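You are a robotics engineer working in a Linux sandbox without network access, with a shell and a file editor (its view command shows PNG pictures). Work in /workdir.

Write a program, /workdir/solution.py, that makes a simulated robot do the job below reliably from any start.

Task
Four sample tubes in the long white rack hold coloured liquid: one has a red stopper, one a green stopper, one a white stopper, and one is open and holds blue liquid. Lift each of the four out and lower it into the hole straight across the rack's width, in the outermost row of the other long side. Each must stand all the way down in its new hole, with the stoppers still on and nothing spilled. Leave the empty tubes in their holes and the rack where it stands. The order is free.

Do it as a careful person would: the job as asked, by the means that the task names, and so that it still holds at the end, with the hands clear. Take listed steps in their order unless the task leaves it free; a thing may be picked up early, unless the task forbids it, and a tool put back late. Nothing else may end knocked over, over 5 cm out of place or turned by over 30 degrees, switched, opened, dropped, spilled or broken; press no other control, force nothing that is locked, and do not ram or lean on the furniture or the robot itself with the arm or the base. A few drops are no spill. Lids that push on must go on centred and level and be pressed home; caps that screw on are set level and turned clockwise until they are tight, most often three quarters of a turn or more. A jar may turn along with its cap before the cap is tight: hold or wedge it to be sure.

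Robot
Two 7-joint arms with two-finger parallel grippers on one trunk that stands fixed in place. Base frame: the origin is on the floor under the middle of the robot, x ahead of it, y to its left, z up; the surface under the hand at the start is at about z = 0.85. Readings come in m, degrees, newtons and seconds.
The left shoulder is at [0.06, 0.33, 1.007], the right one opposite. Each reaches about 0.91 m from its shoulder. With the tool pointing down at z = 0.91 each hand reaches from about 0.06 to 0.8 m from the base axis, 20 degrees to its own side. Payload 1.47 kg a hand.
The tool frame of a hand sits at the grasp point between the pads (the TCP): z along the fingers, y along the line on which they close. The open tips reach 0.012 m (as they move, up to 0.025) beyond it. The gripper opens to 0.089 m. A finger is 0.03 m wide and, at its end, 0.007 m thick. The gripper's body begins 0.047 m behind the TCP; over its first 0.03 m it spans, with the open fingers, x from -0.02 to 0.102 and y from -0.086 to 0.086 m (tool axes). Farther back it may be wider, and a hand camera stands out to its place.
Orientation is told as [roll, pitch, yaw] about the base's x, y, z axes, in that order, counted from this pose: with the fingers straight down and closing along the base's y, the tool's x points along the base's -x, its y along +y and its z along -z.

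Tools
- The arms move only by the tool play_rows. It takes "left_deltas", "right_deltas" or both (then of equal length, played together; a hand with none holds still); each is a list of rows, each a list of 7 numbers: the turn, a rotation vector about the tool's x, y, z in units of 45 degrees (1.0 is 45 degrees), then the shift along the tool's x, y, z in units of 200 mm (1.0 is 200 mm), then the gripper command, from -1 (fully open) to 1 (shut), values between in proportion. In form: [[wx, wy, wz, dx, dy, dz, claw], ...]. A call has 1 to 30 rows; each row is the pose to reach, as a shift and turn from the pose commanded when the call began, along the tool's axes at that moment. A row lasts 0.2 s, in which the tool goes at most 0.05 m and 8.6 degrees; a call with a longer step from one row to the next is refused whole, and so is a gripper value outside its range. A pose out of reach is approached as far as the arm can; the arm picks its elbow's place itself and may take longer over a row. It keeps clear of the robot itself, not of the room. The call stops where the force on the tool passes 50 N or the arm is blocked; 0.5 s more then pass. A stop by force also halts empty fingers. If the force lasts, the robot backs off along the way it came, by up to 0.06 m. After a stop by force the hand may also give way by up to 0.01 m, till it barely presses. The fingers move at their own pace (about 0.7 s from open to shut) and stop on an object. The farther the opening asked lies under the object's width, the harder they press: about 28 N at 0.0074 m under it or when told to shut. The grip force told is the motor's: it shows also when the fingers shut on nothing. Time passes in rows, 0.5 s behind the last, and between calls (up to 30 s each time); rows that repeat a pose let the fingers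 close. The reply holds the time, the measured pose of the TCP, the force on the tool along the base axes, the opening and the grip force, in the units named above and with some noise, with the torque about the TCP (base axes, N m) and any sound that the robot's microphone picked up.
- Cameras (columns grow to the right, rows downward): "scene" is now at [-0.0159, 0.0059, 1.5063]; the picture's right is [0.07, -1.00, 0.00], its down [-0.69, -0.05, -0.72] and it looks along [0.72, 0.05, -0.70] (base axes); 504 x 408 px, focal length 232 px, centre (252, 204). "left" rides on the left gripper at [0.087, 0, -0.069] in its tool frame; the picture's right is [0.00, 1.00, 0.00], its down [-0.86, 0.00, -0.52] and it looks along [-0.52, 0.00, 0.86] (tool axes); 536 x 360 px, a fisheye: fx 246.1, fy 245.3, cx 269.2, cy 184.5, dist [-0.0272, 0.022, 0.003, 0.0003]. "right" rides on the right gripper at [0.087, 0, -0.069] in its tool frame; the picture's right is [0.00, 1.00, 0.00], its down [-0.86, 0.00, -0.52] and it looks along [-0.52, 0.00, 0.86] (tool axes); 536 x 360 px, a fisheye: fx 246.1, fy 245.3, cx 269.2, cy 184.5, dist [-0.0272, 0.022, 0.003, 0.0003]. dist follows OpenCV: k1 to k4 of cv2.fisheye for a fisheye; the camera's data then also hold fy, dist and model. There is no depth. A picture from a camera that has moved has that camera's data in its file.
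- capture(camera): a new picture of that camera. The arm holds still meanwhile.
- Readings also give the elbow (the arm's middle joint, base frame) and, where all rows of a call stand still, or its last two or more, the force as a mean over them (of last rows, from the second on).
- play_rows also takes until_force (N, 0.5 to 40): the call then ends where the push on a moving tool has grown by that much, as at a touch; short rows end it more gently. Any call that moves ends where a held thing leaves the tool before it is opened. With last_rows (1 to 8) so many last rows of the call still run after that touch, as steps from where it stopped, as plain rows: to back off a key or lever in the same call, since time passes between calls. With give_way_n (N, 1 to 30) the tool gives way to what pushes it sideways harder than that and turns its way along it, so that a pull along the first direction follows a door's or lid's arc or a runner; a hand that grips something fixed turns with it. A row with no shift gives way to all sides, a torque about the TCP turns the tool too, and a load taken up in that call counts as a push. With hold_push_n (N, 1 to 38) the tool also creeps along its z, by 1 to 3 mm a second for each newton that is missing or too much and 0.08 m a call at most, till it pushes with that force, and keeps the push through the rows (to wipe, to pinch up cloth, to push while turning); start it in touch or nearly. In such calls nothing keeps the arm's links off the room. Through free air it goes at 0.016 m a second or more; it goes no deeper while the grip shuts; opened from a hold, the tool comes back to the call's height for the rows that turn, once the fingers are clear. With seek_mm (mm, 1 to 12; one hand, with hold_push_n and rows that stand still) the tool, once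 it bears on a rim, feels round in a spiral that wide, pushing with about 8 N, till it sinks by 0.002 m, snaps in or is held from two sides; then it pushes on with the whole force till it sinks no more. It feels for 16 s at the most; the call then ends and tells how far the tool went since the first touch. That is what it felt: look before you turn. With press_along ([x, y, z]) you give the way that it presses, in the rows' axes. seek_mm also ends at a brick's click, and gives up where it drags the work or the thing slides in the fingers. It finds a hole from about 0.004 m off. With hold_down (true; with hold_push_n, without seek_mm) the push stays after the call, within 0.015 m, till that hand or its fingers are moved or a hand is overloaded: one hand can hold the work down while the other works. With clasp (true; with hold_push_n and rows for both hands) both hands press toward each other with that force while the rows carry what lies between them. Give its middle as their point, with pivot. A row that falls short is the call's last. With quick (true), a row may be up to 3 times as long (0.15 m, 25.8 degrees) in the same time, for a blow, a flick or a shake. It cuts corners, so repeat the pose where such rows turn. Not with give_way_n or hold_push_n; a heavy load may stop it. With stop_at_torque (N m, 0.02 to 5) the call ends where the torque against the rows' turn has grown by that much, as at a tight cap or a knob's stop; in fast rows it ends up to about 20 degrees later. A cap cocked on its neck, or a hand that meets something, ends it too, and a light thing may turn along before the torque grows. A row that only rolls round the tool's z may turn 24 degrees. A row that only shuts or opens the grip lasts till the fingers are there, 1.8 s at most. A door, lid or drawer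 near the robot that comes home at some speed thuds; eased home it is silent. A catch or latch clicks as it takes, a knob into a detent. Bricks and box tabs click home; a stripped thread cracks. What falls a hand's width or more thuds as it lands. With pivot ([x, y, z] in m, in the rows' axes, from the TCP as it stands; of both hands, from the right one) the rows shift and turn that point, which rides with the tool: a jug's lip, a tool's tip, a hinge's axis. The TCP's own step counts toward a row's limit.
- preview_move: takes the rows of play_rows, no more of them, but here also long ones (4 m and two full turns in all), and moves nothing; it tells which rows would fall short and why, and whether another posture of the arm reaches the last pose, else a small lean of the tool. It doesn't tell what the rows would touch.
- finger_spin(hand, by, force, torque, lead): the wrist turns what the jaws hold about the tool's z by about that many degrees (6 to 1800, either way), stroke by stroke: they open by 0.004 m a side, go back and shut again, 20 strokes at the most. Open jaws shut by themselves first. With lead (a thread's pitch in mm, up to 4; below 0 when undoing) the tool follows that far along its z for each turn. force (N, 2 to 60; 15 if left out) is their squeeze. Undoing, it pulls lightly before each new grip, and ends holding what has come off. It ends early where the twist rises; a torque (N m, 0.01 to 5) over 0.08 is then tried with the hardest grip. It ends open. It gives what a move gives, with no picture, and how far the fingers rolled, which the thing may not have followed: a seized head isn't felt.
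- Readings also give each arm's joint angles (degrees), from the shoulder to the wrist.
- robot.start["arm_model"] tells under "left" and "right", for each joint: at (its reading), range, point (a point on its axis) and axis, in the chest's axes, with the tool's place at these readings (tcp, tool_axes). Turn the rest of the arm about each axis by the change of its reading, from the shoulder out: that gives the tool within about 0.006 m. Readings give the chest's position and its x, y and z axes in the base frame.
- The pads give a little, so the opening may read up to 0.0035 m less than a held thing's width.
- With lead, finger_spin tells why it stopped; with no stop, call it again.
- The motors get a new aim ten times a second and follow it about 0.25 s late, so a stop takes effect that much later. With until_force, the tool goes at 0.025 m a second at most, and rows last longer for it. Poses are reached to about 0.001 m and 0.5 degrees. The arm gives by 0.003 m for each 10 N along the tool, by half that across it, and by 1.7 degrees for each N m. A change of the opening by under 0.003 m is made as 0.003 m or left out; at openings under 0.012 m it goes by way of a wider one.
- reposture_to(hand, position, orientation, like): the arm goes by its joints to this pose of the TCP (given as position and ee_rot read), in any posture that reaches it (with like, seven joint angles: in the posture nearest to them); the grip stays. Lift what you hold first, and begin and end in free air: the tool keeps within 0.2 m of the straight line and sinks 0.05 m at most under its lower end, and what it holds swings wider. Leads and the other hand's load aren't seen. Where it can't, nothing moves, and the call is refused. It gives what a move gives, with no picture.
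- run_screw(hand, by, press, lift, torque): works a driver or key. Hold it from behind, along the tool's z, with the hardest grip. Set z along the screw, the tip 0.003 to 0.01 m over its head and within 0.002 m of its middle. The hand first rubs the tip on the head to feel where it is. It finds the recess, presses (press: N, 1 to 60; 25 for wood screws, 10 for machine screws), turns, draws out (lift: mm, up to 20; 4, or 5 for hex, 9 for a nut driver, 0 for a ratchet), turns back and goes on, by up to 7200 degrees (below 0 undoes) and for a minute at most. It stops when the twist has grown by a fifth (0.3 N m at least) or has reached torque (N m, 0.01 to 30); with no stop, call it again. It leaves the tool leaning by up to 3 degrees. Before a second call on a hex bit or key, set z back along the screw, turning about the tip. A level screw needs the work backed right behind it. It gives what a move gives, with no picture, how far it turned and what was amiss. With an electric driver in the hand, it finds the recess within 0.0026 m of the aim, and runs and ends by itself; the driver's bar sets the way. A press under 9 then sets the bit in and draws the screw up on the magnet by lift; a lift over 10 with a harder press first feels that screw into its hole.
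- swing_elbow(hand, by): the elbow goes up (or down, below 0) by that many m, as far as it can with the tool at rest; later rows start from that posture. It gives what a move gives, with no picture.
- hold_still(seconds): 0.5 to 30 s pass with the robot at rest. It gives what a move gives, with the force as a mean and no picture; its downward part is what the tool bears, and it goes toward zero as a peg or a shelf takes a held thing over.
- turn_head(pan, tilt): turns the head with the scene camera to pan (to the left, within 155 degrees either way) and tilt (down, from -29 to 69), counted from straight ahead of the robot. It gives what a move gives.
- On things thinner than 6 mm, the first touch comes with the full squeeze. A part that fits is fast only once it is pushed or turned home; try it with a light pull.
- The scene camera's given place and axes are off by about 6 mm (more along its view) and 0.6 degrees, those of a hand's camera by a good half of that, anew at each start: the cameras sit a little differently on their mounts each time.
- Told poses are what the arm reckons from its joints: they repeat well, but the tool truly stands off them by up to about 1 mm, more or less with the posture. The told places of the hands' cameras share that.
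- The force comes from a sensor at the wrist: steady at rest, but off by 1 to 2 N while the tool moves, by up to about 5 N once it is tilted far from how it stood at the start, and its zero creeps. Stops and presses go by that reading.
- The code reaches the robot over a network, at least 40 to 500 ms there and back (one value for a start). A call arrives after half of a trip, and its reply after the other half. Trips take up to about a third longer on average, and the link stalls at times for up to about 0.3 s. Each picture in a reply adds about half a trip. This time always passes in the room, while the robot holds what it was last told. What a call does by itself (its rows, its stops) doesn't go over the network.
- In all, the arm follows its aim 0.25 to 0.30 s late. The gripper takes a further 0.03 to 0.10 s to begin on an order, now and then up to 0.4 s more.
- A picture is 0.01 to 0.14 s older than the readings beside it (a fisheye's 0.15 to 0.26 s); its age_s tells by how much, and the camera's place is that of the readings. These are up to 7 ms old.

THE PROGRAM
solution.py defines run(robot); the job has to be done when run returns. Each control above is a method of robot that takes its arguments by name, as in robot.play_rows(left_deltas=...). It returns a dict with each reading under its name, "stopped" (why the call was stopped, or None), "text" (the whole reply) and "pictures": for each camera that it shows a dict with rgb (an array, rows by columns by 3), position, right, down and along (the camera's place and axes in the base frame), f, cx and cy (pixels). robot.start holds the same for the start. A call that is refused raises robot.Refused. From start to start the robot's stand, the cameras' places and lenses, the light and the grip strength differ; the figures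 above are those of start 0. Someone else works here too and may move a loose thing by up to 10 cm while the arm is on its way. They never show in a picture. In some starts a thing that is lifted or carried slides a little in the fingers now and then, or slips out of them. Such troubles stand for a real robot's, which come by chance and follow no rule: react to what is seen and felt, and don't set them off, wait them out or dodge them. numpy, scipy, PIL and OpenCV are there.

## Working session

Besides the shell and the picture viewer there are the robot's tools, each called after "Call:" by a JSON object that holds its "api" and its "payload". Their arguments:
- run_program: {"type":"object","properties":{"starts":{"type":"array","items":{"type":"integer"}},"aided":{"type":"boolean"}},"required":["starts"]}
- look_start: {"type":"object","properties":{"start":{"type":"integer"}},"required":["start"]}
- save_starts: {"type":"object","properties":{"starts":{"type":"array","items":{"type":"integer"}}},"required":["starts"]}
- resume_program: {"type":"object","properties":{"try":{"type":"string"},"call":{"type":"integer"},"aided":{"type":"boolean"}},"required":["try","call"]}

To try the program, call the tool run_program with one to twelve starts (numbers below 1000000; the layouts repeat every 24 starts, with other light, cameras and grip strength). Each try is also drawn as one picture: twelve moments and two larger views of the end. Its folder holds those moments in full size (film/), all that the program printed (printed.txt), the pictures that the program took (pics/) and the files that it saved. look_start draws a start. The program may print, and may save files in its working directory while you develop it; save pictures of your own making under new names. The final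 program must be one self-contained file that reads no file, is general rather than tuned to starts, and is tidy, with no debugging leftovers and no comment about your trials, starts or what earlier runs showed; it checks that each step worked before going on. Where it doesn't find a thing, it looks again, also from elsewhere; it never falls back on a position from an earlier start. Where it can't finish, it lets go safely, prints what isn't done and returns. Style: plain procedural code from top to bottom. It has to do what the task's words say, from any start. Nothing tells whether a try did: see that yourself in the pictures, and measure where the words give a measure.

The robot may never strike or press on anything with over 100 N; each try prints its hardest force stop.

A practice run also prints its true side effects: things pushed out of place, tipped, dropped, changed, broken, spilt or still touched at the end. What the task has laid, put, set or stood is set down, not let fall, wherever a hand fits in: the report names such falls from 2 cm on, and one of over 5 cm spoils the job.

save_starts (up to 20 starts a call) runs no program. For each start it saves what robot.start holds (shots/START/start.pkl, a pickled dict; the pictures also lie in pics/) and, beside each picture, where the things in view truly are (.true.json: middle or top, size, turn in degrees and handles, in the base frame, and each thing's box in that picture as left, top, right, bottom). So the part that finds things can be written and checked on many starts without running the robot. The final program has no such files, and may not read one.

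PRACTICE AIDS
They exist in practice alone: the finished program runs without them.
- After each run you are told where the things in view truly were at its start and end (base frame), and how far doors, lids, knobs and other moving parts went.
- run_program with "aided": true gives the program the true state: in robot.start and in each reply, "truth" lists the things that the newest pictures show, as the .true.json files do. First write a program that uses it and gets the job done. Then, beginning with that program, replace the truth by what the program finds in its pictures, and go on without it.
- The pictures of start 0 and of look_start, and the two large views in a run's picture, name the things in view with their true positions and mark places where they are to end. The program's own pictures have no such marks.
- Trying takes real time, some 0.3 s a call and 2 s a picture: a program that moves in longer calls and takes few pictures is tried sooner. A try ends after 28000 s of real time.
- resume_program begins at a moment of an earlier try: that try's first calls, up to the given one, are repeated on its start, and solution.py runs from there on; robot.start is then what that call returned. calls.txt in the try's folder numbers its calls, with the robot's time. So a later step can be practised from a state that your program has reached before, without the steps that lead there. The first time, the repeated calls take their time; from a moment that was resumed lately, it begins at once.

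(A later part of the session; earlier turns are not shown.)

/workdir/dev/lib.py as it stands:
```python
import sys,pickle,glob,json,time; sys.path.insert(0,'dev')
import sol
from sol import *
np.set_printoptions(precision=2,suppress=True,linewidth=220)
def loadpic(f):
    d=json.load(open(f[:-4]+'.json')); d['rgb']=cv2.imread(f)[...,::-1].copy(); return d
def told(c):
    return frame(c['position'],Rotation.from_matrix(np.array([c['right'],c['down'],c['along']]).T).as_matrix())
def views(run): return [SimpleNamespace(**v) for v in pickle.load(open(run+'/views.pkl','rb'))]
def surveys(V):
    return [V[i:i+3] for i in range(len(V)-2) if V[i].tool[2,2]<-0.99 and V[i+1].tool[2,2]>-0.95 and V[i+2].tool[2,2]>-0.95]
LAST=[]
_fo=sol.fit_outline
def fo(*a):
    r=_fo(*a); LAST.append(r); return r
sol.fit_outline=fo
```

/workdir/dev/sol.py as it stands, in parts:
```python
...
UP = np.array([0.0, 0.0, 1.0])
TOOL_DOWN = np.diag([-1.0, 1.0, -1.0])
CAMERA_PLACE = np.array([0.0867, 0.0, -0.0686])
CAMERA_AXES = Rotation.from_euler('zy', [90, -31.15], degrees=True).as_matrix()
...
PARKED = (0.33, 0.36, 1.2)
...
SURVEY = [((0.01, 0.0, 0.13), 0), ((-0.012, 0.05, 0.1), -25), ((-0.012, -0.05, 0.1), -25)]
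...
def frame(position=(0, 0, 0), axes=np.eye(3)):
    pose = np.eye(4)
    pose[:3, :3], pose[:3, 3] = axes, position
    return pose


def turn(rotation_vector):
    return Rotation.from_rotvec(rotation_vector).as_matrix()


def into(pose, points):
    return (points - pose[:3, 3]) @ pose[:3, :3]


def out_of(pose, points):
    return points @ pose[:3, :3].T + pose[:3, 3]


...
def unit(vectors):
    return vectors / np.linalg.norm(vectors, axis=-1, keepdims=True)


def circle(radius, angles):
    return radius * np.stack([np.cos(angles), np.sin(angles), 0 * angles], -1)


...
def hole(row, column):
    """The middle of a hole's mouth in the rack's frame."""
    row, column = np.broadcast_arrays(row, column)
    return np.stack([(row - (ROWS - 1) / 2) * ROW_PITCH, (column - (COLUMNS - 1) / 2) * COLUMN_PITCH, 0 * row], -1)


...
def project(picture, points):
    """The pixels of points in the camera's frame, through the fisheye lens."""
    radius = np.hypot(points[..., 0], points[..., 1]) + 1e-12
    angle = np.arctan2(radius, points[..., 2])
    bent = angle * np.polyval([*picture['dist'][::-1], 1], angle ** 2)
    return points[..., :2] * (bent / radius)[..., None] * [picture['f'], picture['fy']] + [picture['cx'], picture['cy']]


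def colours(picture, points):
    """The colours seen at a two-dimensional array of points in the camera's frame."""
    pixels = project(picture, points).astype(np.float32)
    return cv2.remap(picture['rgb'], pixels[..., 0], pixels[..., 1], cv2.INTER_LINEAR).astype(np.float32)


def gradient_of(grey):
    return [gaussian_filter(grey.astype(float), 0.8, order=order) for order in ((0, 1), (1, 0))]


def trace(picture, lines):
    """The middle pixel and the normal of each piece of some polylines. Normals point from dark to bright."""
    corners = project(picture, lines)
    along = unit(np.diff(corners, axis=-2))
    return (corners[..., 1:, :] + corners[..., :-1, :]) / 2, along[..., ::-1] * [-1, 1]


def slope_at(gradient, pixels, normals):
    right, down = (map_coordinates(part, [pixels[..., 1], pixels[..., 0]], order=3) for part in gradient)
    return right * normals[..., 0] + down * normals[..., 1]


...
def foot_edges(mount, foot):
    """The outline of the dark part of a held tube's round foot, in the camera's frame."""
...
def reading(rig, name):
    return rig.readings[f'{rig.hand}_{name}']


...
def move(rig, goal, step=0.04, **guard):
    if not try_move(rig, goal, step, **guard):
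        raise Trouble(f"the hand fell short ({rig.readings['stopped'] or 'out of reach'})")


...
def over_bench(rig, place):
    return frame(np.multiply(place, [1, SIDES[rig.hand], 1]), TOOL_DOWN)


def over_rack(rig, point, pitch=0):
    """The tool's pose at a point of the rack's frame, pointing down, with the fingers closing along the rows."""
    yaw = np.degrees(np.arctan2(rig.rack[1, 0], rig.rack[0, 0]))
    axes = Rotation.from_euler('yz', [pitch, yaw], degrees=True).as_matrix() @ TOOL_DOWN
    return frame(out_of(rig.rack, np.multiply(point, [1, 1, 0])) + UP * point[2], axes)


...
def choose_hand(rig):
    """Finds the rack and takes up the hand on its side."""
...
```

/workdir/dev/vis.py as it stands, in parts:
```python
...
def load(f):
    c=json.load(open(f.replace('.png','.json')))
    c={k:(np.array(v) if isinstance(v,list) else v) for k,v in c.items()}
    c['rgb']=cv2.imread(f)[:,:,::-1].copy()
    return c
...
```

Call:
{"api": "run_program", "payload": {"starts": [109,110,111,112]}}

```text
start 109: the program ran to its end; ended at 239 s after 105 calls; force stops 0; side effects: none; picture: runs/012_start109/film.png
truly, at the start (base frame, m): sample tube middle [0.496, -0.157, 0.937], turned -90.0 degrees; white rack front row hole 15 top [0.432, -0.157, 0.887], turned -90.0 degrees; sample tube middle [0.496, -0.111, 0.937], turned -90.0 degrees; white rack front row hole 12 top [0.432, -0.111, 0.887], turned -90.0 degrees; sample tube middle [0.496, -0.065, 0.937], turned -90.0 degrees; white rack front row hole 9 top [0.431, -0.066, 0.887], turned -90.0 degrees; sample tube middle [0.496, -0.019, 0.937], turned -90.0 degrees; white rack front row hole 6 top [0.431, -0.02, 0.887], turned -90.0 degrees; tube stopper middle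 [0.496, -0.11, 0.989], turned -90.0 degrees; tube stopper middle [0.496, -0.019, 0.989], turned -90.0 degrees; tube stopper middle [0.496, -0.064, 0.989], turned -90.0 degrees; glass test tube middle [0.432, 0.056, 0.937], turned -90.0 degrees; glass test tube middle [0.432, 0.041, 0.937], turned -90.0 degrees; glass test tube middle [0.453, 0.056, 0.937], turned -90.0 degrees; glass test tube middle [0.432, 0.026, 0.937], turned -90.0 degrees; glass test tube middle [0.475, 0.056, 0.937], turned -90.0 degrees
truly, at the end (base frame, m): sample tube middle [0.431, -0.157, 0.937], turned -89.0 degrees; white rack front row hole 15 top [0.432, -0.157, 0.887], turned -90.0 degrees; sample tube middle [0.431, -0.112, 0.937], turned -90.0 degrees; white rack front row hole 12 top [0.432, -0.111, 0.887], turned -90.0 degrees; sample tube middle [0.431, -0.066, 0.937], turned -90.0 degrees; white rack front row hole 9 top [0.431, -0.066, 0.887], turned -90.0 degrees; sample tube middle [0.432, -0.021, 0.937], turned -90.0 degrees; white rack front row hole 6 top [0.431, -0.02, 0.887], turned -90.0 degrees; blank tube middle [0.472, 0.376, 0.905], turned -90.0 degrees; glass test tube middle [0.473, 0.401, 0.905], turned -90.0 degrees; glass test tube middle [0.473, 0.427, 0.905], turned -90.0 degrees; tube stopper middle [0.43, -0.111, 0.989], turned -90.0 degrees; glass test tube middle [0.499, 0.374, 0.905], turned -90.0 degrees; glass test tube middle [0.499, 0.401, 0.905], turned -90.0 degrees; glass test tube middle [0.497, 0.427, 0.905], turned -90.0 degrees; glass test tube middle [0.499, 0.453, 0.905], turned -90.0 degrees
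All four tubes stand in their new holes.

start 110: the program ran to its end; ended at 258 s after 131 calls; force stops 0; side effects: none; picture: runs/012_start110/film.png
truly, at the start (base frame, m): sample tube middle [0.496, -0.107, 0.937], turned -90.0 degrees; white rack front row hole 15 top [0.432, -0.107, 0.887], turned -90.0 degrees; sample tube middle [0.496, -0.061, 0.937], turned -90.0 degrees; white rack front row hole 12 top [0.432, -0.061, 0.887], turned -90.0 degrees; sample tube middle [0.496, -0.015, 0.937], turned -90.0 degrees; white rack front row hole 9 top [0.431, -0.016, 0.887], turned -90.0 degrees; sample tube middle [0.496, 0.031, 0.937], turned -90.0 degrees; white rack front row hole 6 top [0.431, 0.03, 0.887], turned -90.0 degrees; tube stopper middle [0.496, 0.031, 0.989], turned -90.0 degrees; glass test tube middle [0.432, 0.106, 0.937], turned -90.0 degrees; glass test tube middle [0.432, 0.091, 0.937], turned -90.0 degrees; glass test tube middle [0.432, 0.076, 0.937], turned -90.0 degrees; glass test tube middle [0.453, 0.106, 0.937], turned -90.0 degrees; tube stopper middle [0.496, -0.014, 0.989], turned -90.0 degrees; glass test tube middle [0.475, 0.106, 0.937], turned -90.0 degrees; tube stopper middle [0.496, -0.06, 0.989], turned -90.0 degrees
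truly, at the end (base frame, m): sample tube middle [0.431, -0.107, 0.937], turned -90.0 degrees; white rack front row hole 15 top [0.432, -0.107, 0.887], turned -90.0 degrees; sample tube middle [0.431, -0.062, 0.937], turned -90.0 degrees; white rack front row hole 12 top [0.432, -0.061, 0.887], turned -90.0 degrees; sample tube middle [0.432, -0.016, 0.937], turned -90.0 degrees; white rack front row hole 9 top [0.431, -0.016, 0.887], turned -90.0 degrees; sample tube middle [0.454, 0.03, 0.937], turned -90.0 degrees; white rack front row hole 6 top [0.431, 0.03, 0.887], turned -90.0 degrees; blank tube middle [0.472, 0.426, 0.905], turned -90.0 degrees; glass test tube middle [0.473, 0.451, 0.905], turned -90.0 degrees; glass test tube middle [0.499, 0.424, 0.905], turned -90.0 degrees; glass test tube middle [0.473, 0.477, 0.905], turned -90.0 degrees; glass test tube middle [0.499, 0.451, 0.905], turned -90.0 degrees; glass test tube middle [0.497, 0.477, 0.905], turned -90.0 degrees; glass test tube middle [0.499, 0.503, 0.905], turned -90.0 degrees; controller power switch middle [0.487, -0.544, 0.913], turned to -9.0 degrees (shut -9.0, open 9.0)
truly, parts that move: controller power switch turns from -9 (shut) to 9 (open) degrees: -9 at the start, -9 to -9 on the way, -9 at the end
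192.8 right hand out of reach, approached as far as the arm can: row 14 (row 14: joint 1 at its end (1 is at the shoulder); short by 0.006 m and 0.0 degrees)
At hole (0, 9): the hand fell short (out of reach).
195.6 watch True slide 0.0 [-3.97 -0.47 98.95]
197.7 watch True slide 0.0 [-4.01 -0.43 98.95]
199.9 watch True slide 0.0 [-4.03 -0.44 98.95]
202.0 watch True slide 0.0 [-4.09 -0.44 98.95]
At hole (3, 9): the tube could not be lined up with the hole.
Not done: the red-stoppered tube.

start 111: the program ran to its end; ended at 217 s after 105 calls; force stops 0; side effects: none; picture: runs/012_start111/film.png
truly, at the start (base frame, m): sample tube middle [0.496, -0.157, 0.937], turned -90.0 degrees; white rack front row hole 15 top [0.432, -0.157, 0.887], turned -90.0 degrees; sample tube middle [0.496, -0.111, 0.937], turned -90.0 degrees; white rack front row hole 12 top [0.432, -0.111, 0.887], turned -90.0 degrees; sample tube middle [0.496, -0.065, 0.937], turned -90.0 degrees; white rack front row hole 9 top [0.431, -0.066, 0.887], turned -90.0 degrees; sample tube middle [0.496, -0.019, 0.937], turned -90.0 degrees; white rack front row hole 6 top [0.431, -0.02, 0.887], turned -90.0 degrees; tube stopper middle [0.496, -0.11, 0.989], turned -90.0 degrees; tube stopper middle [0.496, -0.064, 0.989], turned -90.0 degrees; tube stopper middle [0.496, -0.019, 0.989], turned -90.0 degrees; glass test tube middle [0.432, 0.041, 0.937], turned -90.0 degrees; glass test tube middle [0.432, 0.026, 0.937], turned -90.0 degrees; glass test tube middle [0.432, 0.056, 0.937], turned -90.0 degrees; glass test tube middle [0.453, 0.056, 0.937], turned -90.0 degrees; glass test tube middle [0.475, 0.056, 0.937], turned -90.0 degrees
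truly, at the end (base frame, m): sample tube middle [0.431, -0.157, 0.937], turned -90.0 degrees; white rack front row hole 15 top [0.432, -0.157, 0.887], turned -90.0 degrees; sample tube middle [0.432, -0.112, 0.937], turned -90.0 degrees; white rack front row hole 12 top [0.432, -0.111, 0.887], turned -90.0 degrees; sample tube middle [0.432, -0.066, 0.937], turned -90.0 degrees; white rack front row hole 9 top [0.431, -0.066, 0.887], turned -90.0 degrees; sample tube middle [0.432, -0.02, 0.937], turned -90.0 degrees; white rack front row hole 6 top [0.431, -0.02, 0.887], turned -90.0 degrees; blank tube middle [0.472, 0.376, 0.905], turned -90.0 degrees; glass test tube middle [0.473, 0.401, 0.905], turned -90.0 degrees; tube stopper middle [0.432, -0.112, 0.989], turned -90.0 degrees; glass test tube middle [0.473, 0.427, 0.905], turned -90.0 degrees; glass test tube middle [0.499, 0.374, 0.905], turned -90.0 degrees; glass test tube middle [0.499, 0.401, 0.905], turned -90.0 degrees; glass test tube middle [0.497, 0.427, 0.905], turned -90.0 degrees; glass test tube middle [0.499, 0.453, 0.905], turned -90.0 degrees
All four tubes stand in their new holes.

start 112: the program ran to its end; ended at 222 s after 105 calls; force stops 0; side effects: none; picture: runs/012_start112/film.png
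truly, at the start (base frame, m): sample tube middle [0.496, -0.107, 0.937], turned -90.0 degrees; white rack front row hole 15 top [0.432, -0.107, 0.887], turned -90.0 degrees; sample tube middle [0.496, -0.061, 0.937], turned -90.0 degrees; white rack front row hole 12 top [0.432, -0.061, 0.887], turned -90.0 degrees; sample tube middle [0.496, -0.015, 0.937], turned -90.0 degrees; white rack front row hole 9 top [0.431, -0.016, 0.887], turned -90.0 degrees; sample tube middle [0.496, 0.031, 0.937], turned -90.0 degrees; white rack front row hole 6 top [0.431, 0.03, 0.887], turned -90.0 degrees; glass test tube middle [0.432, 0.106, 0.937], turned -90.0 degrees; glass test tube middle [0.432, 0.091, 0.937], turned -90.0 degrees; glass test tube middle [0.453, 0.106, 0.937], turned -90.0 degrees; glass test tube middle [0.432, 0.076, 0.937], turned -90.0 degrees; glass test tube middle [0.475, 0.106, 0.937], turned -90.0 degrees; tube stopper middle [0.496, 0.031, 0.989], turned -90.0 degrees; glass test tube middle [0.497, 0.106, 0.937], turned -90.0 degrees; glass test tube middle [0.497, 0.091, 0.937], turned -90.0 degrees
truly, at the end (base frame, m): sample tube middle [0.431, -0.107, 0.937], turned -99.0 degrees; white rack front row hole 15 top [0.432, -0.107, 0.887], turned -90.0 degrees; sample tube middle [0.432, -0.061, 0.937], turned -90.0 degrees; white rack front row hole 12 top [0.432, -0.061, 0.887], turned -90.0 degrees; sample tube middle [0.432, -0.015, 0.937], turned -90.0 degrees; white rack front row hole 9 top [0.431, -0.016, 0.887], turned -90.0 degrees; sample tube middle [0.432, 0.03, 0.937], turned -90.0 degrees; white rack front row hole 6 top [0.431, 0.03, 0.887], turned -90.0 degrees; blank tube middle [0.472, 0.426, 0.905], turned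 -90.0 degrees; glass test tube middle [0.473, 0.451, 0.905], turned -90.0 degrees; glass test tube middle [0.499, 0.424, 0.905], turned -90.0 degrees; glass test tube middle [0.473, 0.477, 0.905], turned -90.0 degrees; glass test tube middle [0.499, 0.451, 0.905], turned -90.0 degrees; glass test tube middle [0.497, 0.477, 0.905], turned -90.0 degrees; glass test tube middle [0.499, 0.503, 0.905], turned -90.0 degrees; controller power switch middle [0.487, -0.544, 0.913], turned to -9.0 degrees (shut -9.0, open 9.0)
truly, parts that move: controller power switch turns from -9 (shut) to 9 (open) degrees: -9 at the start, -9 to -9 on the way, -9 at the end
181.5 right hand out of reach, approached as far as the arm can: row 14 (row 14: joint 1 at its end (1 is at the shoulder); short by 0.004 m and 0.0 degrees)
All four tubes stand in their new holes.
```

```bash
cd /workdir && grep '^move' runs/012_start110/log.txt | sed -E 's/err.*J \[/J [/' | cut -c1-130 | awk 'NR%2==1' | head -50; awk '/^move 18[0-9]/,/^move 21[0-9]/' runs/012_start110/log.txt | sed -E 's/J \[.*//' | cut -c1-220; python3 - <<'E'
import pickle
s=pickle.load(open('shots/0/start.pkl','rb'))
for h in ('left','right'):
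    print(h,[ (j['at'],j['range']) for j in s['arm_model'][h]['joints']] if 'joints' in s['arm_model'][h] else s['arm_model'][h])
E
```

```text
move 4.7 left [ 329.7  360.2 1199.8] J [42.1, -39.5, -25.0, 106.7, -16.6, 109.2, -163.3] aimerr [-0.3  0.2 -0.2] 
move 9.7 right [ 457.1   46.5 1047.1] J [77.8, 0.7, -27.9, 109.3, -22.4, 55.5, -120.2] aimerr [0.54 0.18 0.05] 
move 14.6 right [ 496.5 -106.7 1042.3] J [74.4, 3.1, -48.5, 102.1, 2.2, 75.8, -154.9] aimerr [ 0.32 -0.05 -0.34] 
move 20.3 right [ 496.4 -106.5  995.1] J [73.3, 4.3, -47.5, 108.8, 3.2, 68.3, -155.6] aimerr [0.11 0.33 0.07] 
move 29.6 right [ 431.3 -107.1 1125.9] J [80.4, -11.2, -43.4, 99.2, -7.9, 89.0, -142.6] aimerr [ 0.03 -0.08  0.18] 
move 35.9 right [ 431.4 -106.8 1062.4] J [78.9, -12.7, -42.8, 110.8, -9.0, 78.7, -141.7] aimerr [-0.08  0.43  0.21] 
move 48.4 right [ 431.8 -107.2 1013.2] J [77.9, -11.9, -43.2, 118.3, -8.8, 70.6, -142.1] aimerr [0.32 0.03 0.01] 
move 55.1 right [ 431.9 -107.1  995.1] J [77.6, -11.1, -43.5, 120.7, -8.4, 67.5, -142.5] aimerr [ 0.  0. -0.] 
move 59.1 right [ 473.4   -0.6 1082.9] J [74.2, 13.2, -41.7, 85.1, 8.7, 85.0, -147.8] aimerr [-0.19 -0.11 -0.01] 
move 63.8 right [ 451.5  -50.3 1052.8] J [86.8, -18.4, -39.6, 123.2, -35.4, 57.7, -117.6] aimerr [-0.3   0.23  0.17] 
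move 70.3 right [496.  -61.3 987.7] J [84.3, 12.8, -57.6, 104.5, 11.6, 68.9, -156.9] aimerr [ 0.05 -0.29 -0.01] 
move 79.1 right [ 495.7  -61.  1118.7] J [81.3, 13.6, -58.6, 82.1, 11.7, 90.6, -156.5] aimerr [-0.25  0.01  0.28] 
move 84.5 right [ 431.3  -61.  1078. ] J [90.8, -6.9, -51.5, 103.3, -5.4, 80.9, -139.7] aimerr [0.41 0.29 0.68] 
move 90.7 right [ 431.8  -61.  1047.4] J [89.9, -6.8, -51.2, 108.3, -5.4, 75.9, -139.8] aimerr [0.46 0.18 0.  ] 
move 94.0 right [ 431.6  -61.3 1077.7] J [89.5, -6.6, -50.5, 103.3, -5.1, 80.8, -140.0] aimerr [ 0.26 -0.12  0.08] 
move 103.6 right [ 431.6  -61.2 1030.4] J [88.4, -6.4, -50.1, 111.0, -5.0, 73.1, -140.1] aimerr [ 0.3   0.25 -0.1 ] 
move 114.7 right [431.9 -61.3 987.7] J [87.3, -4.6, -50.1, 116.7, -3.7, 66.1, -141.2] aimerr [0.6  0.15 0.  ] 
move 119.0 right [ 432.2  -61.3 1043.2] J [86.5, -6.3, -48.2, 108.9, -4.7, 75.1, -140.4] aimerr [ 0.3  -0.   -0.13] 
move 123.2 right [ 451.7   49.8 1052.7] J [95.5, 0.5, -44.8, 108.8, -22.5, 56.6, -119.3] aimerr [ 0.39  0.47 -0.49] 
move 128.1 right [ 496.7  -14.6 1042.9] J [86.2, 21.0, -61.7, 89.3, 18.7, 80.8, -157.1] aimerr [0.64 0.65 0.08] 
move 134.2 right [496.1 -15.5 987.5] J [87.5, 22.3, -61.3, 97.6, 20.5, 72.4, -158.5] aimerr [-0.07 -0.16  0.29] 
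move 143.6 right [ 430.9  -15.7 1117.8] J [100.1, 5.4, -63.5, 89.2, 4.8, 88.4, -143.5] aimerr [-0.15 -0.01 -0.25] 
move 149.9 right [ 431.4  -15.7 1054.5] J [100.1, 2.7, -61.3, 101.0, 2.5, 77.7, -141.8] aimerr [ 0.02  0.17 -0.31] 
move 162.0 right [ 431.7  -15.6 1006.3] J [98.6, 3.8, -60.0, 108.2, 3.6, 69.9, -142.7] aimerr [0.32 0.27 0.49] 
move 168.9 right [432.1 -15.8 987. ] J [101.6, 5.6, -63.6, 110.5, 5.5, 67.1, -144.2] aimerr [-0.  0.  0.] 
move 172.8 right [ 473.9    0.1 1082.9] J [88.2, 18.1, -60.5, 84.7, 15.7, 86.2, -152.3] aimerr [0.53 0.54 0.22] 
move 177.6 right [ 452.1  -50.2 1053.3] J [107.6, -26.5, -54.9, 121.8, -46.5, 64.8, -110.3] aimerr [0.2  0.29 0.55] 
move 184.4 right [496.3  30.4 987.2] J [168.6, -35.2, -111.0, 88.8, -33.2, 79.0, -119.7] aimerr [ 0.28  0.27 -0.25] 
move 192.8 right [ 496.3   30.5 1113. ] J [175.3, -45.1, -93.0, 63.3, -47.5, 106.3, -116.3] aimerr [0.28 0.37 0.  ] 
move 195.6 right [ 496.3   28.8 1118.5] J [175.4, -44.8, -92.9, 62.5, -47.2, 106.8, -116.7] aimerr [ 0.45 -1.49  0.7 ] 
move 199.9 right [ 496.6   28.7 1117.3] J [175.2, -44.8, -92.8, 62.7, -47.2, 106.6, -116.6] aimerr [ 0.51 -1.15 -0.2 ] 
move 204.9 right [ 452.7   28.1 1116. ] J [167.0, -42.5, -86.4, 74.2, -43.3, 103.7, -111.2] aimerr [0. 0. 0.] 
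move 211.1 right [ 453.3   30.  1055.1] J [161.8, -46.0, -85.3, 86.5, -46.6, 95.6, -107.7] aimerr [0.59 0.21 0.31] 
move 223.3 right [ 453.7   30.4 1006.3] J [159.5, -48.7, -86.9, 93.8, -49.1, 89.7, -105.7] aimerr [0.99 0.61 0.51] 
move 230.3 right [453.4  30.8 987.3] J [159.1, -49.7, -87.9, 96.2, -50.2, 87.5, -105.0] aimerr [0. 0. 0.] 
move 234.2 right [ 473.9   -0.6 1083.2] J [159.0, -44.7, -84.3, 82.2, -45.3, 99.4, -112.6] aimerr [ 0.43 -0.37  0.21] 
move 238.9 right [ 451.9  -50.3 1052.4] J [128.3, -45.8, -62.1, 119.6, -64.2, 82.3, -99.5] aimerr [ 0.18  0.1  -0.42] 
move 244.1 right [ 436.7   69.6 1052.8] J [157.5, -34.4, -82.9, 103.5, -59.8, 79.6, -95.1] aimerr [0.2  0.44 0.24] 
move 249.2 right [ 443.2  -20.  1093.1] J [149.5, -42.6, -77.0, 90.1, -42.1, 98.4, -111.0] aimerr [-0.15  0.26  0.16] 
move 254.0 right [ 422.1  -70.4 1062.6] J [122.4, -48.7, -54.3, 124.3, -62.3, 85.4, -98.6] aimerr [ 0.27  0.28 -0.08] 
move 180.3 right [ 496.    31.  1043.5] err [0.05 0.86 0.5 ] [0.   0.   0.07] F [0.74, 0.13, -0.26] w 0.0256 0.2 {} True  
   look [463.74  -0.47 952.87] [ 0.11 -0.05  0.27]
move 184.4 right [496.3  30.4 987.2] err [ 0.28  0.27 -0.25] [ 0.    0.   -0.07] F [0.55, 0.29, -0.38] w 0.0256 0.2 {'until_force': 4} True  
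   look [463.56  -0.38 952.82] [ 0.01 -0.01  0.26]
move 186.6 right [496.3  30.5 987.3] err [ 0.28  0.37 -0.15] [ 0.   -0.   -0.07] F [0.51, 0.25, -0.24] w 0.0134 4.4 {} True  
   look [463.56  -0.3  952.84] [0.02 0.   0.27]
move 192.8 right [ 496.3   30.5 1113. ] err [ 0.28  0.37 -4.79] [ 0.2  -0.1  -0.17] F [0.3, 0.2, -0.4] w 0.0134 4.0 {'until_force': 4} False  right hand out of reach, approached as far as the arm can: row 14 (row 14: joi
move 194.1 right [ 497.    29.1 1116.6] err [ 0.98 -1.03 -1.19] [ 0.1   0.   -0.17] F [0.52, 0.14, -0.42] w 0.0134 4.4 {'until_force': 4} True  
move 195.6 right [ 496.3   28.8 1118.5] err [ 0.45 -1.49  0.7 ] [ 0.5   0.   -0.17] F [0.51, 0.19, -0.58] w 0.0134 3.4 {} True  
   look [463.74  -0.66 952.46] [0.02 0.01 0.15]
   watch True foot [-3.97 -0.47 98.95] slide 0.00 off [69.03 -0.65 67.08]
move 197.7 right [ 496.3   28.8 1118.5] err [ 0.21 -1.07  1.  ] [ 0.24 -2.3  -0.06] F [0.62, 0.21, -0.69] w 0.0134 4.1 {} True  
   look [463.74  -0.67 952.44] [ 0.02 -0.02  0.15]
   watch True foot [-4.01 -0.43 98.95] slide 0.00 off [69.09 -0.6  67.08]
move 199.9 right [ 496.6   28.7 1117.3] err [ 0.51 -1.15 -0.2 ] [ 0.26 -2.32 -0.06] F [0.63, 0.32, -0.68] w 0.0134 3.8 {} True  
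   look [464.07  -0.75 952.29] [-0.04  0.    0.12]
   watch True foot [-4.03 -0.44 98.95] slide 0.00 off [69.05 -0.69 66.08]
move 202.0 right [ 496.5   28.7 1117.3] err [ 0.07 -1.06 -0.  ] [ 0.25 -2.33 -0.03] F [0.57, 0.33, -0.61] w 0.0134 3.8 {} True  
   look [463.94  -0.7  952.31] [-0.06  0.03  0.12]
   watch True foot [-4.09 -0.44 98.95] slide 0.00 off [69.1  -0.75 66.09]
move 204.9 right [ 452.7   28.1 1116. ] err [-0.37 -1.61 -1.32] [ 0.25 -1.86 -0.03] F [0.43, 0.3, -0.61] w 0.0134 3.8 {} True  
   look [463.55  -0.35 952.84] [ 0.   -0.15  0.15]
   watch True foot [ 0.45 -0.27 98.95] slide 0.00 off [20.51 -1.37 64.25]
move 207.6 right [ 452.9   30.1 1077. ] err [0.24 0.04 0.23] [ 0.34 -0.24 -0.05] F [0.49, 0.44, -0.45] w 0.0134 4.0 {} True  
   look [463.62  -0.62 952.82] [ 0.07 -0.09  0.19]
   watch True foot [ 0.84 -0.26 98.95] slide 0.00 off [21.88  0.94 25.21]
move 211.1 right [ 453.3   30.  1055.1] err [0.59 0.21 0.31] [-0.15 -0.02 -0.09] F [0.38, 0.31, -0.39] w 0.0134 4.0 {'until_force': 2} True  
left {'at': [86.72, -31.36, -47.03, 106.34, -22.5, 95.73, -138.19], 'range': [[-175.0, 175.0], [-116.0, 118.0], [-175.0, 175.0], [-3.0, 181.0], [-175.0, 175.0], [-95.0, 178.0], [-175.0, 175.0]], 'point': [[0.06, 0.33, 0.0], [0.06, 0.33, 0.0], [0.0513, 0.4822, 0.2502], [0.0914, 0.4539, 0.2688], [0.3597, 0.2535, 0.3743], [0.3597, 0.2535, 0.3743], [0.4164, 0.2027, 0.2773]], 'axis': [[0.0, 0.0, -1.0], [0.9984, 0.0571, 0.0], [0.0297, -0.5195, -0.854], [0.6448, 0.6628, -0.3808], [-0.7413, 0.6637, -0.1], [0.667, 0.745, -0.0001], [-0.0001, 0.0001, 1.0]], 'slides': [False, False, False, False, False, False, False], 'tcp': [0.4164, 0.2027, 0.1275], 'tool_axes': [[-1.0, 0.0005, -0.0001], [0.0005, 1.0, -0.0001], [0.0001, -0.0001, -1.0]]}
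right {'at': [68.32, -31.73, -27.58, 117.35, -14.14, 91.28, -136.11], 'range': [[-175.0, 175.0], [-116.0, 118.0], [-175.0, 175.0], [-3.0, 181.0], [-175.0, 175.0], [-95.0, 178.0], [-175.0, 175.0]], 'point': [[0.06, -0.33, 0.0], [0.06, -0.33, 0.0], [0.0031, -0.4732, 0.2492], [0.0403, -0.4454, 0.2737], [0.2983, -0.2222, 0.3568], [0.2983, -0.2222, 0.3568], [0.3531, -0.1693, 0.2599]], 'axis': [[0.0, 0.0, 1.0], [-0.9293, 0.3694, 0.0], [-0.1943, -0.4887, 0.8505], [-0.6783, 0.6933, 0.2435], [0.7187, 0.6949, 0.0233], [-0.6951, 0.7189, -0.0008], [0.0013, 0.0002, -1.0]], 'slides': [False, False, False, False, False, False, False], 'tcp': [0.3533, -0.1693, 0.1101], 'tool_axes': [[-1.0, -0.0024, -0.0013], [-0.0024, 1.0, 0.0002], [0.0013, 0.0002, -1.0]]}
```

```bash
cd /workdir && cat > dev/u14.py <<'E'
import sys; sys.path.insert(0,'dev')
from lib import *
import re
def cases(run):
    V=views(run); L=open(run+'/log.txt').read().split('\n'); k=-1; mount=None; out=[]
    for l in L:
        if l.startswith('   look'): k+=1
        m=re.match(r'   mount \(array\(\[(.*?)\]\), array\(\[(.*?)\]\)',l)
        if m: mount=frame(CAMERA_PLACE+np.array(eval(m[1]))/1e3,turn(np.radians(eval(m[2])))@CAMERA_AXES)
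        m=re.match(r'   watch (\w+) foot \[(.*?)\] slide (\S+) off \[(.*?)\]',l)
        if m:
            foot=np.array(m[2].split(),float)/1e3; off=np.array(m[4].split(),float)
            if off[2]>0 and m[1]=='True': out.append(SimpleNamespace(run=run,k=k,view=V[k],mount=mount,foot=foot,off=off))
    return out
def crop(c,foot=None,s=6):
    p=c.view.picture; u=project(p,into(c.mount,UP*c.foot[2])).astype(int)
    x0,y0=u[0]-22,u[1]-20
    im=cv2.resize(p['rgb'][y0:y0+60,x0:x0+44,::-1].copy(),None,fx=s,fy=s,interpolation=cv2.INTER_CUBIC)
    if foot is not None:
        for q in (project(p,foot_edges(c.mount,foot))-[x0,y0]+0.5)*s: cv2.circle(im,tuple(int(v) for v in q),1,(0,0,255),-1)
    return im
if __name__=='__main__':
    C=cases('runs/012_start110')[-7:]+cases('runs/011_start103')[-3:]+cases('runs/012_start110')[:1]+cases('runs/012_start110')[2:3]
    ims=[crop(c,c.foot) for c in C]
    cv2.imwrite('/tmp/m.png',np.vstack([np.hstack(ims[:6]),np.hstack(ims[6:12])]))
    for c in C: print(c.foot*1e3,c.off)
E
python3 dev/u14.py
```

```text
[ 0.38 -0.15 99.04] [-0.5   0.58 24.99]
[-3.97 -0.47 98.95] [69.03 -0.65 67.08]
[-4.01 -0.43 98.95] [69.09 -0.6  67.08]
[-4.03 -0.44 98.95] [69.05 -0.69 66.08]
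[-4.09 -0.44 98.95] [69.1  -0.75 66.09]
[ 0.45 -0.27 98.95] [20.51 -1.37 64.25]
[ 0.84 -0.26 98.95] [21.88  0.94 25.21]
[-0.68 -0.12 99.09] [-4.21 -0.97  7.85]
[-0.05 -0.11 99.09] [-0.97 -0.61  8.  ]
[ 0.31 -0.13 99.09] [-0.62 -0.11  8.2 ]
[ -0.05   0.02 106.52] [ 0.19 -0.41 66.39]
[ 0.35 -0.13 99.16] [ 0.05  0.32 66.28]
```

View /tmp/m.png

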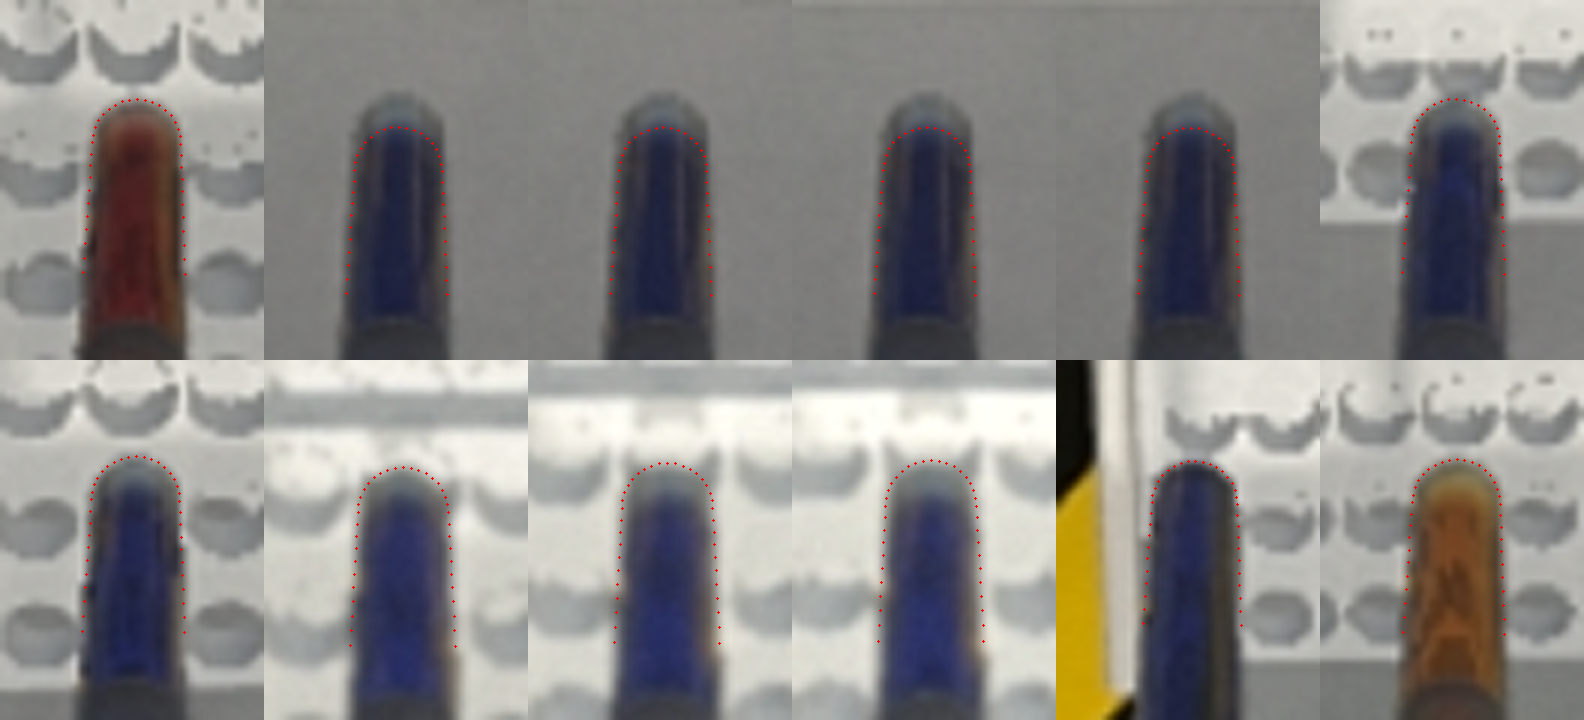

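```bash
cd /workdir && cat > dev/u15.py <<'E'
import sys; sys.path.insert(0,'dev')
from u14 import *
def prof(c,mode):
    p=c.view.picture; g=p['rgb'].min(2).astype(float)
    if mode==1: g=np.maximum(g,0.45*np.percentile(colours(p,out_of(c.view.rack,hole(np.arange(3)[:,None]+0.5,np.arange(15)))).min(-1),70))
    if mode==2: g=p['rgb'].max(2).astype(float)
    if mode==3: g=p['rgb'].mean(2)
    gr=gradient_of(g)
    xs=np.arange(-0.009,0.0091,0.0005)
    out=np.array([foot_edges(c.mount,np.array([x,c.foot[1],c.foot[2]])) for x in xs])
    s=slope_at(gr,*trace(p,out))[:,13:24].mean(1)
    return xs,s
for run in sys.argv[1:]:
  for c in cases(run):
    if abs(c.off[0])>10 or c.off[2]<15: continue
    o=[]
    for mode in range(4):
        xs,s=prof(c,mode); near=abs(xs-c.foot[0])<0.002
        o.append('%5.1f/%5.1f'%(s[near].max(),s[~near&(abs(xs-c.foot[0])>0.0025)].max()))
    print(run[-3:],c.k,'h%.0f'%c.off[2],c.foot[:2]*1e3,*o,sep='  ')
E
python3 dev/u15.py runs/012_*
```

```text
109  7  h66  [-0.33  0.23]   47.1/ 12.1   39.7/ 12.1   43.6/ 11.6   46.2/ 11.9
109  8  h25  [-0.29  0.13]   55.6/ 14.3   49.5/ 14.3   47.8/ 11.6   52.9/ 13.0
109  16  h66  [0.59 0.16]   32.6/ 17.3   32.6/ 15.8   28.9/ 11.2   29.8/ 12.9
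109  17  h25  [0.67 0.19]   39.8/ 15.8   39.8/ 14.6   37.1/  7.6   37.1/ 10.3
109  25  h66  [0.54 0.68]   31.2/ 15.8   31.2/ 14.8   32.7/ 12.9   31.9/ 13.6
109  26  h25  [0.6  0.67]   40.0/ 17.3   40.0/ 16.5   38.9/ 10.5   39.8/ 14.1
109  34  h66  [0.47 0.73]   29.0/ 15.1   29.0/ 13.3   27.2/ 12.8   28.1/ 13.5
109  35  h24  [0.36 0.74]   45.3/ 17.3   45.3/ 12.0   38.1/ 11.4   41.7/ 15.5
110  7  h66  [-0.05  0.02]   50.1/ 10.1   41.8/ 10.1   48.4/ 11.3   49.7/ 10.9
110  8  h25  [ 0.04 -0.06]   52.4/ 12.8   44.5/ 12.8   46.8/ 13.8   50.7/ 13.4
110  16  h66  [ 0.35 -0.13]   33.8/ 13.4   33.7/ 13.4   26.3/ 14.8   29.5/ 14.3
110  17  h25  [ 0.43 -0.09]   37.6/ 12.6   37.6/ 12.6   30.9/ 14.5   33.7/ 13.7
110  18  h25  [ 0.46 -0.09]   38.2/ 13.3   38.2/ 12.3   31.2/ 13.7   34.0/ 13.2
110  26  h66  [ 0.25 -0.18]   31.6/ 16.3   31.6/ 16.3   22.6/ 17.8   27.9/ 17.2
110  27  h25  [ 0.38 -0.15]   35.6/ 12.7   35.6/ 10.6   30.4/ 11.6   33.6/ 11.2
111  7  h67  [-0.04  0.02]   41.4/ 11.3   35.5/ 11.3   38.1/ 12.6   40.4/ 12.0
111  8  h25  [-0.31 -0.05]   44.9/ 11.8   39.8/ 11.8   38.4/ 12.4   42.6/ 12.1
111  16  h66  [0.7  0.32]   28.1/ 15.5   28.1/ 13.0   16.5/ 13.7   20.9/ 13.3
111  17  h25  [0.83 0.27]   41.0/ 14.0   40.9/ 13.1   31.0/ 13.3   34.6/ 13.2
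111  25  h66  [0.09 0.5 ]   34.1/ 15.5   33.7/ 10.3   25.2/ 10.8   30.4/ 13.6
111  26  h25  [0.17 0.47]   42.7/ 15.8   42.6/ 10.6   35.1/ 10.8   39.5/ 13.1
111  34  h66  [0.74 0.58]   29.1/ 16.0   29.1/ 11.0   28.4/ 11.4   28.8/ 14.4
111  35  h25  [0.84 0.58]   40.3/ 15.7   40.3/ 12.3   39.5/ 11.1   39.8/ 14.3
112  7  h67  [-0.64 -0.4 ]   54.2/ 11.3   44.0/ 11.3   52.5/ 12.3   53.8/ 11.8
112  8  h25  [-0.55 -0.42]   63.0/ 16.0   51.8/ 16.0   55.4/ 17.0   60.4/ 16.6
112  16  h66  [0.41 0.11]   31.4/ 13.5   31.3/ 13.5   23.5/ 14.6   26.8/ 14.1
112  17  h25  [0.29 0.21]   38.6/ 14.6   38.4/ 14.6   31.3/ 15.4   34.3/ 15.0
112  25  h66  [-0.72  0.02]   39.8/ 17.5   39.7/ 17.5   32.6/ 17.2   36.7/ 17.2
112  26  h25  [-0.9   0.09]   51.7/ 14.6   51.0/ 13.1   44.9/ 13.8   48.9/ 13.5
112  34  h67  [-0.56 -0.43]   32.7/ 15.2   32.7/ 12.6   33.4/ 13.3   33.0/ 12.8
112  35  h25  [-0.71 -0.34]   45.3/ 17.8   45.3/ 12.8   46.4/ 13.7   45.9/ 15.4
```

```bash
cd /workdir && cat > dev/kin.py <<'E'
import sys; sys.path.insert(0,'dev')
from lib import *
from scipy.optimize import least_squares
st=pickle.load(open('shots/0/start.pkl','rb'))
def fk(h,q):
    m=st['arm_model'][h]; T=np.eye(4); el=None
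    for i in range(7):
        p,a=np.array(m['point'][i]),unit(np.array(m['axis'][i]))
        if i==3: el=out_of(T,p)
        T=T@frame(p,turn(a*np.radians(q[i]-m['at'][i])))@frame(-p)
    T=T@frame(m['tcp'],np.array(m['tool_axes']).T)
    c=np.array([0,0,1.007]); T[:3,3]+=c
    return T,el+c
def ik(h,goal,q0,j1):
    def r(q):
        T,_=fk(h,q); return np.r_[(T[:3,3]-goal[:3,3])*100,Rotation.from_matrix(T[:3,:3]@goal[:3,:3].T).as_rotvec()*30,(q[j1[0]]-j1[1])*0.3]
    s=least_squares(r,q0); return s.x,s.cost
if __name__=='__main__':
  for p,pitch in (((0.474,0,1.083),0),((0.496,0.03,0.987),0),((0.496,0.03,1.12),0),((0.431,-0.157,0.987),0),((0.452,0.05,1.053),-25),((0.452,-0.1,1.053),-25)):
    goal=frame(p,Rotation.from_euler('y',pitch,degrees=True).as_matrix()@TOOL_DOWN); print(p,pitch)
    q=np.array([68,-31,-27,117,-14,91,-136.])
    for j2 in (-20,-35,-50,-65,-80):
        q,c=ik('right',goal,q,(1,j2)); print('   ',q.round(0),round(c,3),fk('right',q)[1])
E
python3 dev/kin.py
```

```text
(0.474, 0, 1.083) 0
    [ 166.  -20. -115.   84.  -18.   87. -129.] 0.0 [ 0.19 -0.31  1.27]
    [ 159.  -35.  -94.   83.  -35.   94. -118.] 0.0 [ 0.24 -0.34  1.25]
    [ 161.  -50.  -80.   81.  -51.  103. -110.] 0.0 [ 0.28 -0.35  1.2 ]
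    [ 166.  -65.  -66.   79.  -67.  116. -103.] 0.0 [ 0.32 -0.34  1.15]
    [ 177.  -80.  -48.   78.  -87.  133. -100.] 0.0 [ 0.34 -0.31  1.09]
(0.496, 0.03, 0.987) 0
    [ 195.  -20. -151.   91.  -10.   72. -134.] 0.0 [ 0.19 -0.27  1.27]
    [ 169.  -35. -111.   89.  -33.   79. -120.] 0.0 [ 0.25 -0.32  1.24]
    [ 164.  -50.  -94.   87.  -50.   89. -111.] 0.0 [ 0.29 -0.34  1.19]
    [ 165.  -65.  -80.   86.  -65.  101. -104.] 0.0 [ 0.33 -0.35  1.14]
    [ 170.  -80.  -66.   85.  -81.  115. -101.] 0.0 [ 0.35 -0.33  1.08]
(0.496, 0.03, 1.12) 0
    [ 220.  -20. -180.   65.   -0.   94. -140.] 0.023 [ 0.18 -0.23  1.26]
    [ 260.  -35. -249.   63.   33.  101. -158.] 0.0 [ 0.14 -0.16  1.24]
    [ 262.  -50. -275.   60.   55.  112. -167.] 0.0 [ 0.14 -0.12  1.2 ]
    [ 256.  -65. -299.   59.   80.  126. -172.] 0.0 [ 0.17 -0.09  1.15]
    [ 241.  -80. -331.   60.  121.  146. -168.] 0.0 [ 0.22 -0.1   1.1 ]
(0.431, -0.157, 0.987) 0
    [  81.  -20.  -50.  126.  -16.   68. -141.] 0.0 [ 0.09 -0.4   1.29]
    [ 102.  -35.  -64.  125.  -32.   75. -128.] 0.0 [ 0.14 -0.47  1.26]
    [ 113.  -50.  -67.  123.  -45.   85. -118.] 0.0 [ 0.19 -0.51  1.21]
    [ 121.  -65.  -65.  121.  -55.   97. -109.] 0.0 [ 0.23 -0.52  1.15]
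    [ 130.  -80.  -60.  120.  -65.  110. -103.] 0.0 [ 0.28 -0.52  1.08]
(0.452, 0.05, 1.053) -25
    [ 149.  -20.  -87.  106.  -46.   68. -105.] 0.0 [ 0.17 -0.34  1.28]
    [153. -35. -81. 105. -60.  79. -97.] 0.0 [ 0.23 -0.36  1.25]
    [158. -50. -74. 104. -73.  92. -93.] 0.0 [ 0.28 -0.36  1.21]
    [164. -65. -66. 103. -85. 106. -90.] 0.0 [ 0.32 -0.35  1.15]
    [173. -80. -57. 103. -99. 122. -91.] 0.0 [ 0.35 -0.32  1.09]
(0.452, -0.1, 1.053) -25
    [  37.  -20.   -1.  130.  -19.   51. -134.] 0.0 [ 0.02 -0.36  1.3 ]
    [ -25.  -35.   51.  130.   20.   51. -164.] 0.0 [-0.05 -0.23  1.27]
    [ -41.  -50.   59.  128.   41.   60. -179.] 0.0 [-0.07 -0.16  1.22]
    [ -52.  -65.   59.  126.   55.   72. -189.] 0.0 [-0.06 -0.1   1.16]
    [ -63.  -80.   55.  125.   67.   87. -195.] 0.0 [-0.03 -0.06  1.09]
```

```bash
cd /workdir && cat > dev/exp2.py <<'E'

def _run(robot):
    rig = SimpleNamespace(robot=robot, readings=robot.start, rack=None)
    choose_hand(rig)
    def J(tag): print(tag,np.array(reading(rig,'joint angles')).round(0),np.array(reading(rig,'elbow')),rig.readings['t'])
    g=over_rack(rig,(0,0,0.2)); move(rig,g); J('top')
    eul=Rotation.from_matrix(g[:3,:3]@TOOL_DOWN).as_euler('xyz',degrees=True)
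    rig.readings=robot.reposture_to(hand=rig.hand,position=g[:3,3].tolist(),orientation=eul.tolist(),like=[-25,50,90,90,-50,100,-110])
    print(rig.readings['text'][:1500]); print(list(rig.readings)); J('reposture')
    for col in (0,3,6,9,9,14):
        for p,pitch in SURVEY: move(rig,over_rack(rig,p,pitch)); J('  view')
        for r,z in ((3,0.09),(3,0.165),(0,0.165),(0,0.09)):
            move(rig,over_rack(rig,hole(r,col)+UP*z),0.02); J('  %d %d %.2f'%(r,col,z)) if z>0.1 else 0
    move(rig,over_bench(rig,PARKED)); J('park')
E
cat dev/sol.py dev/tail.py dev/exp2.py > solution.py
```

```text
(no output)
```

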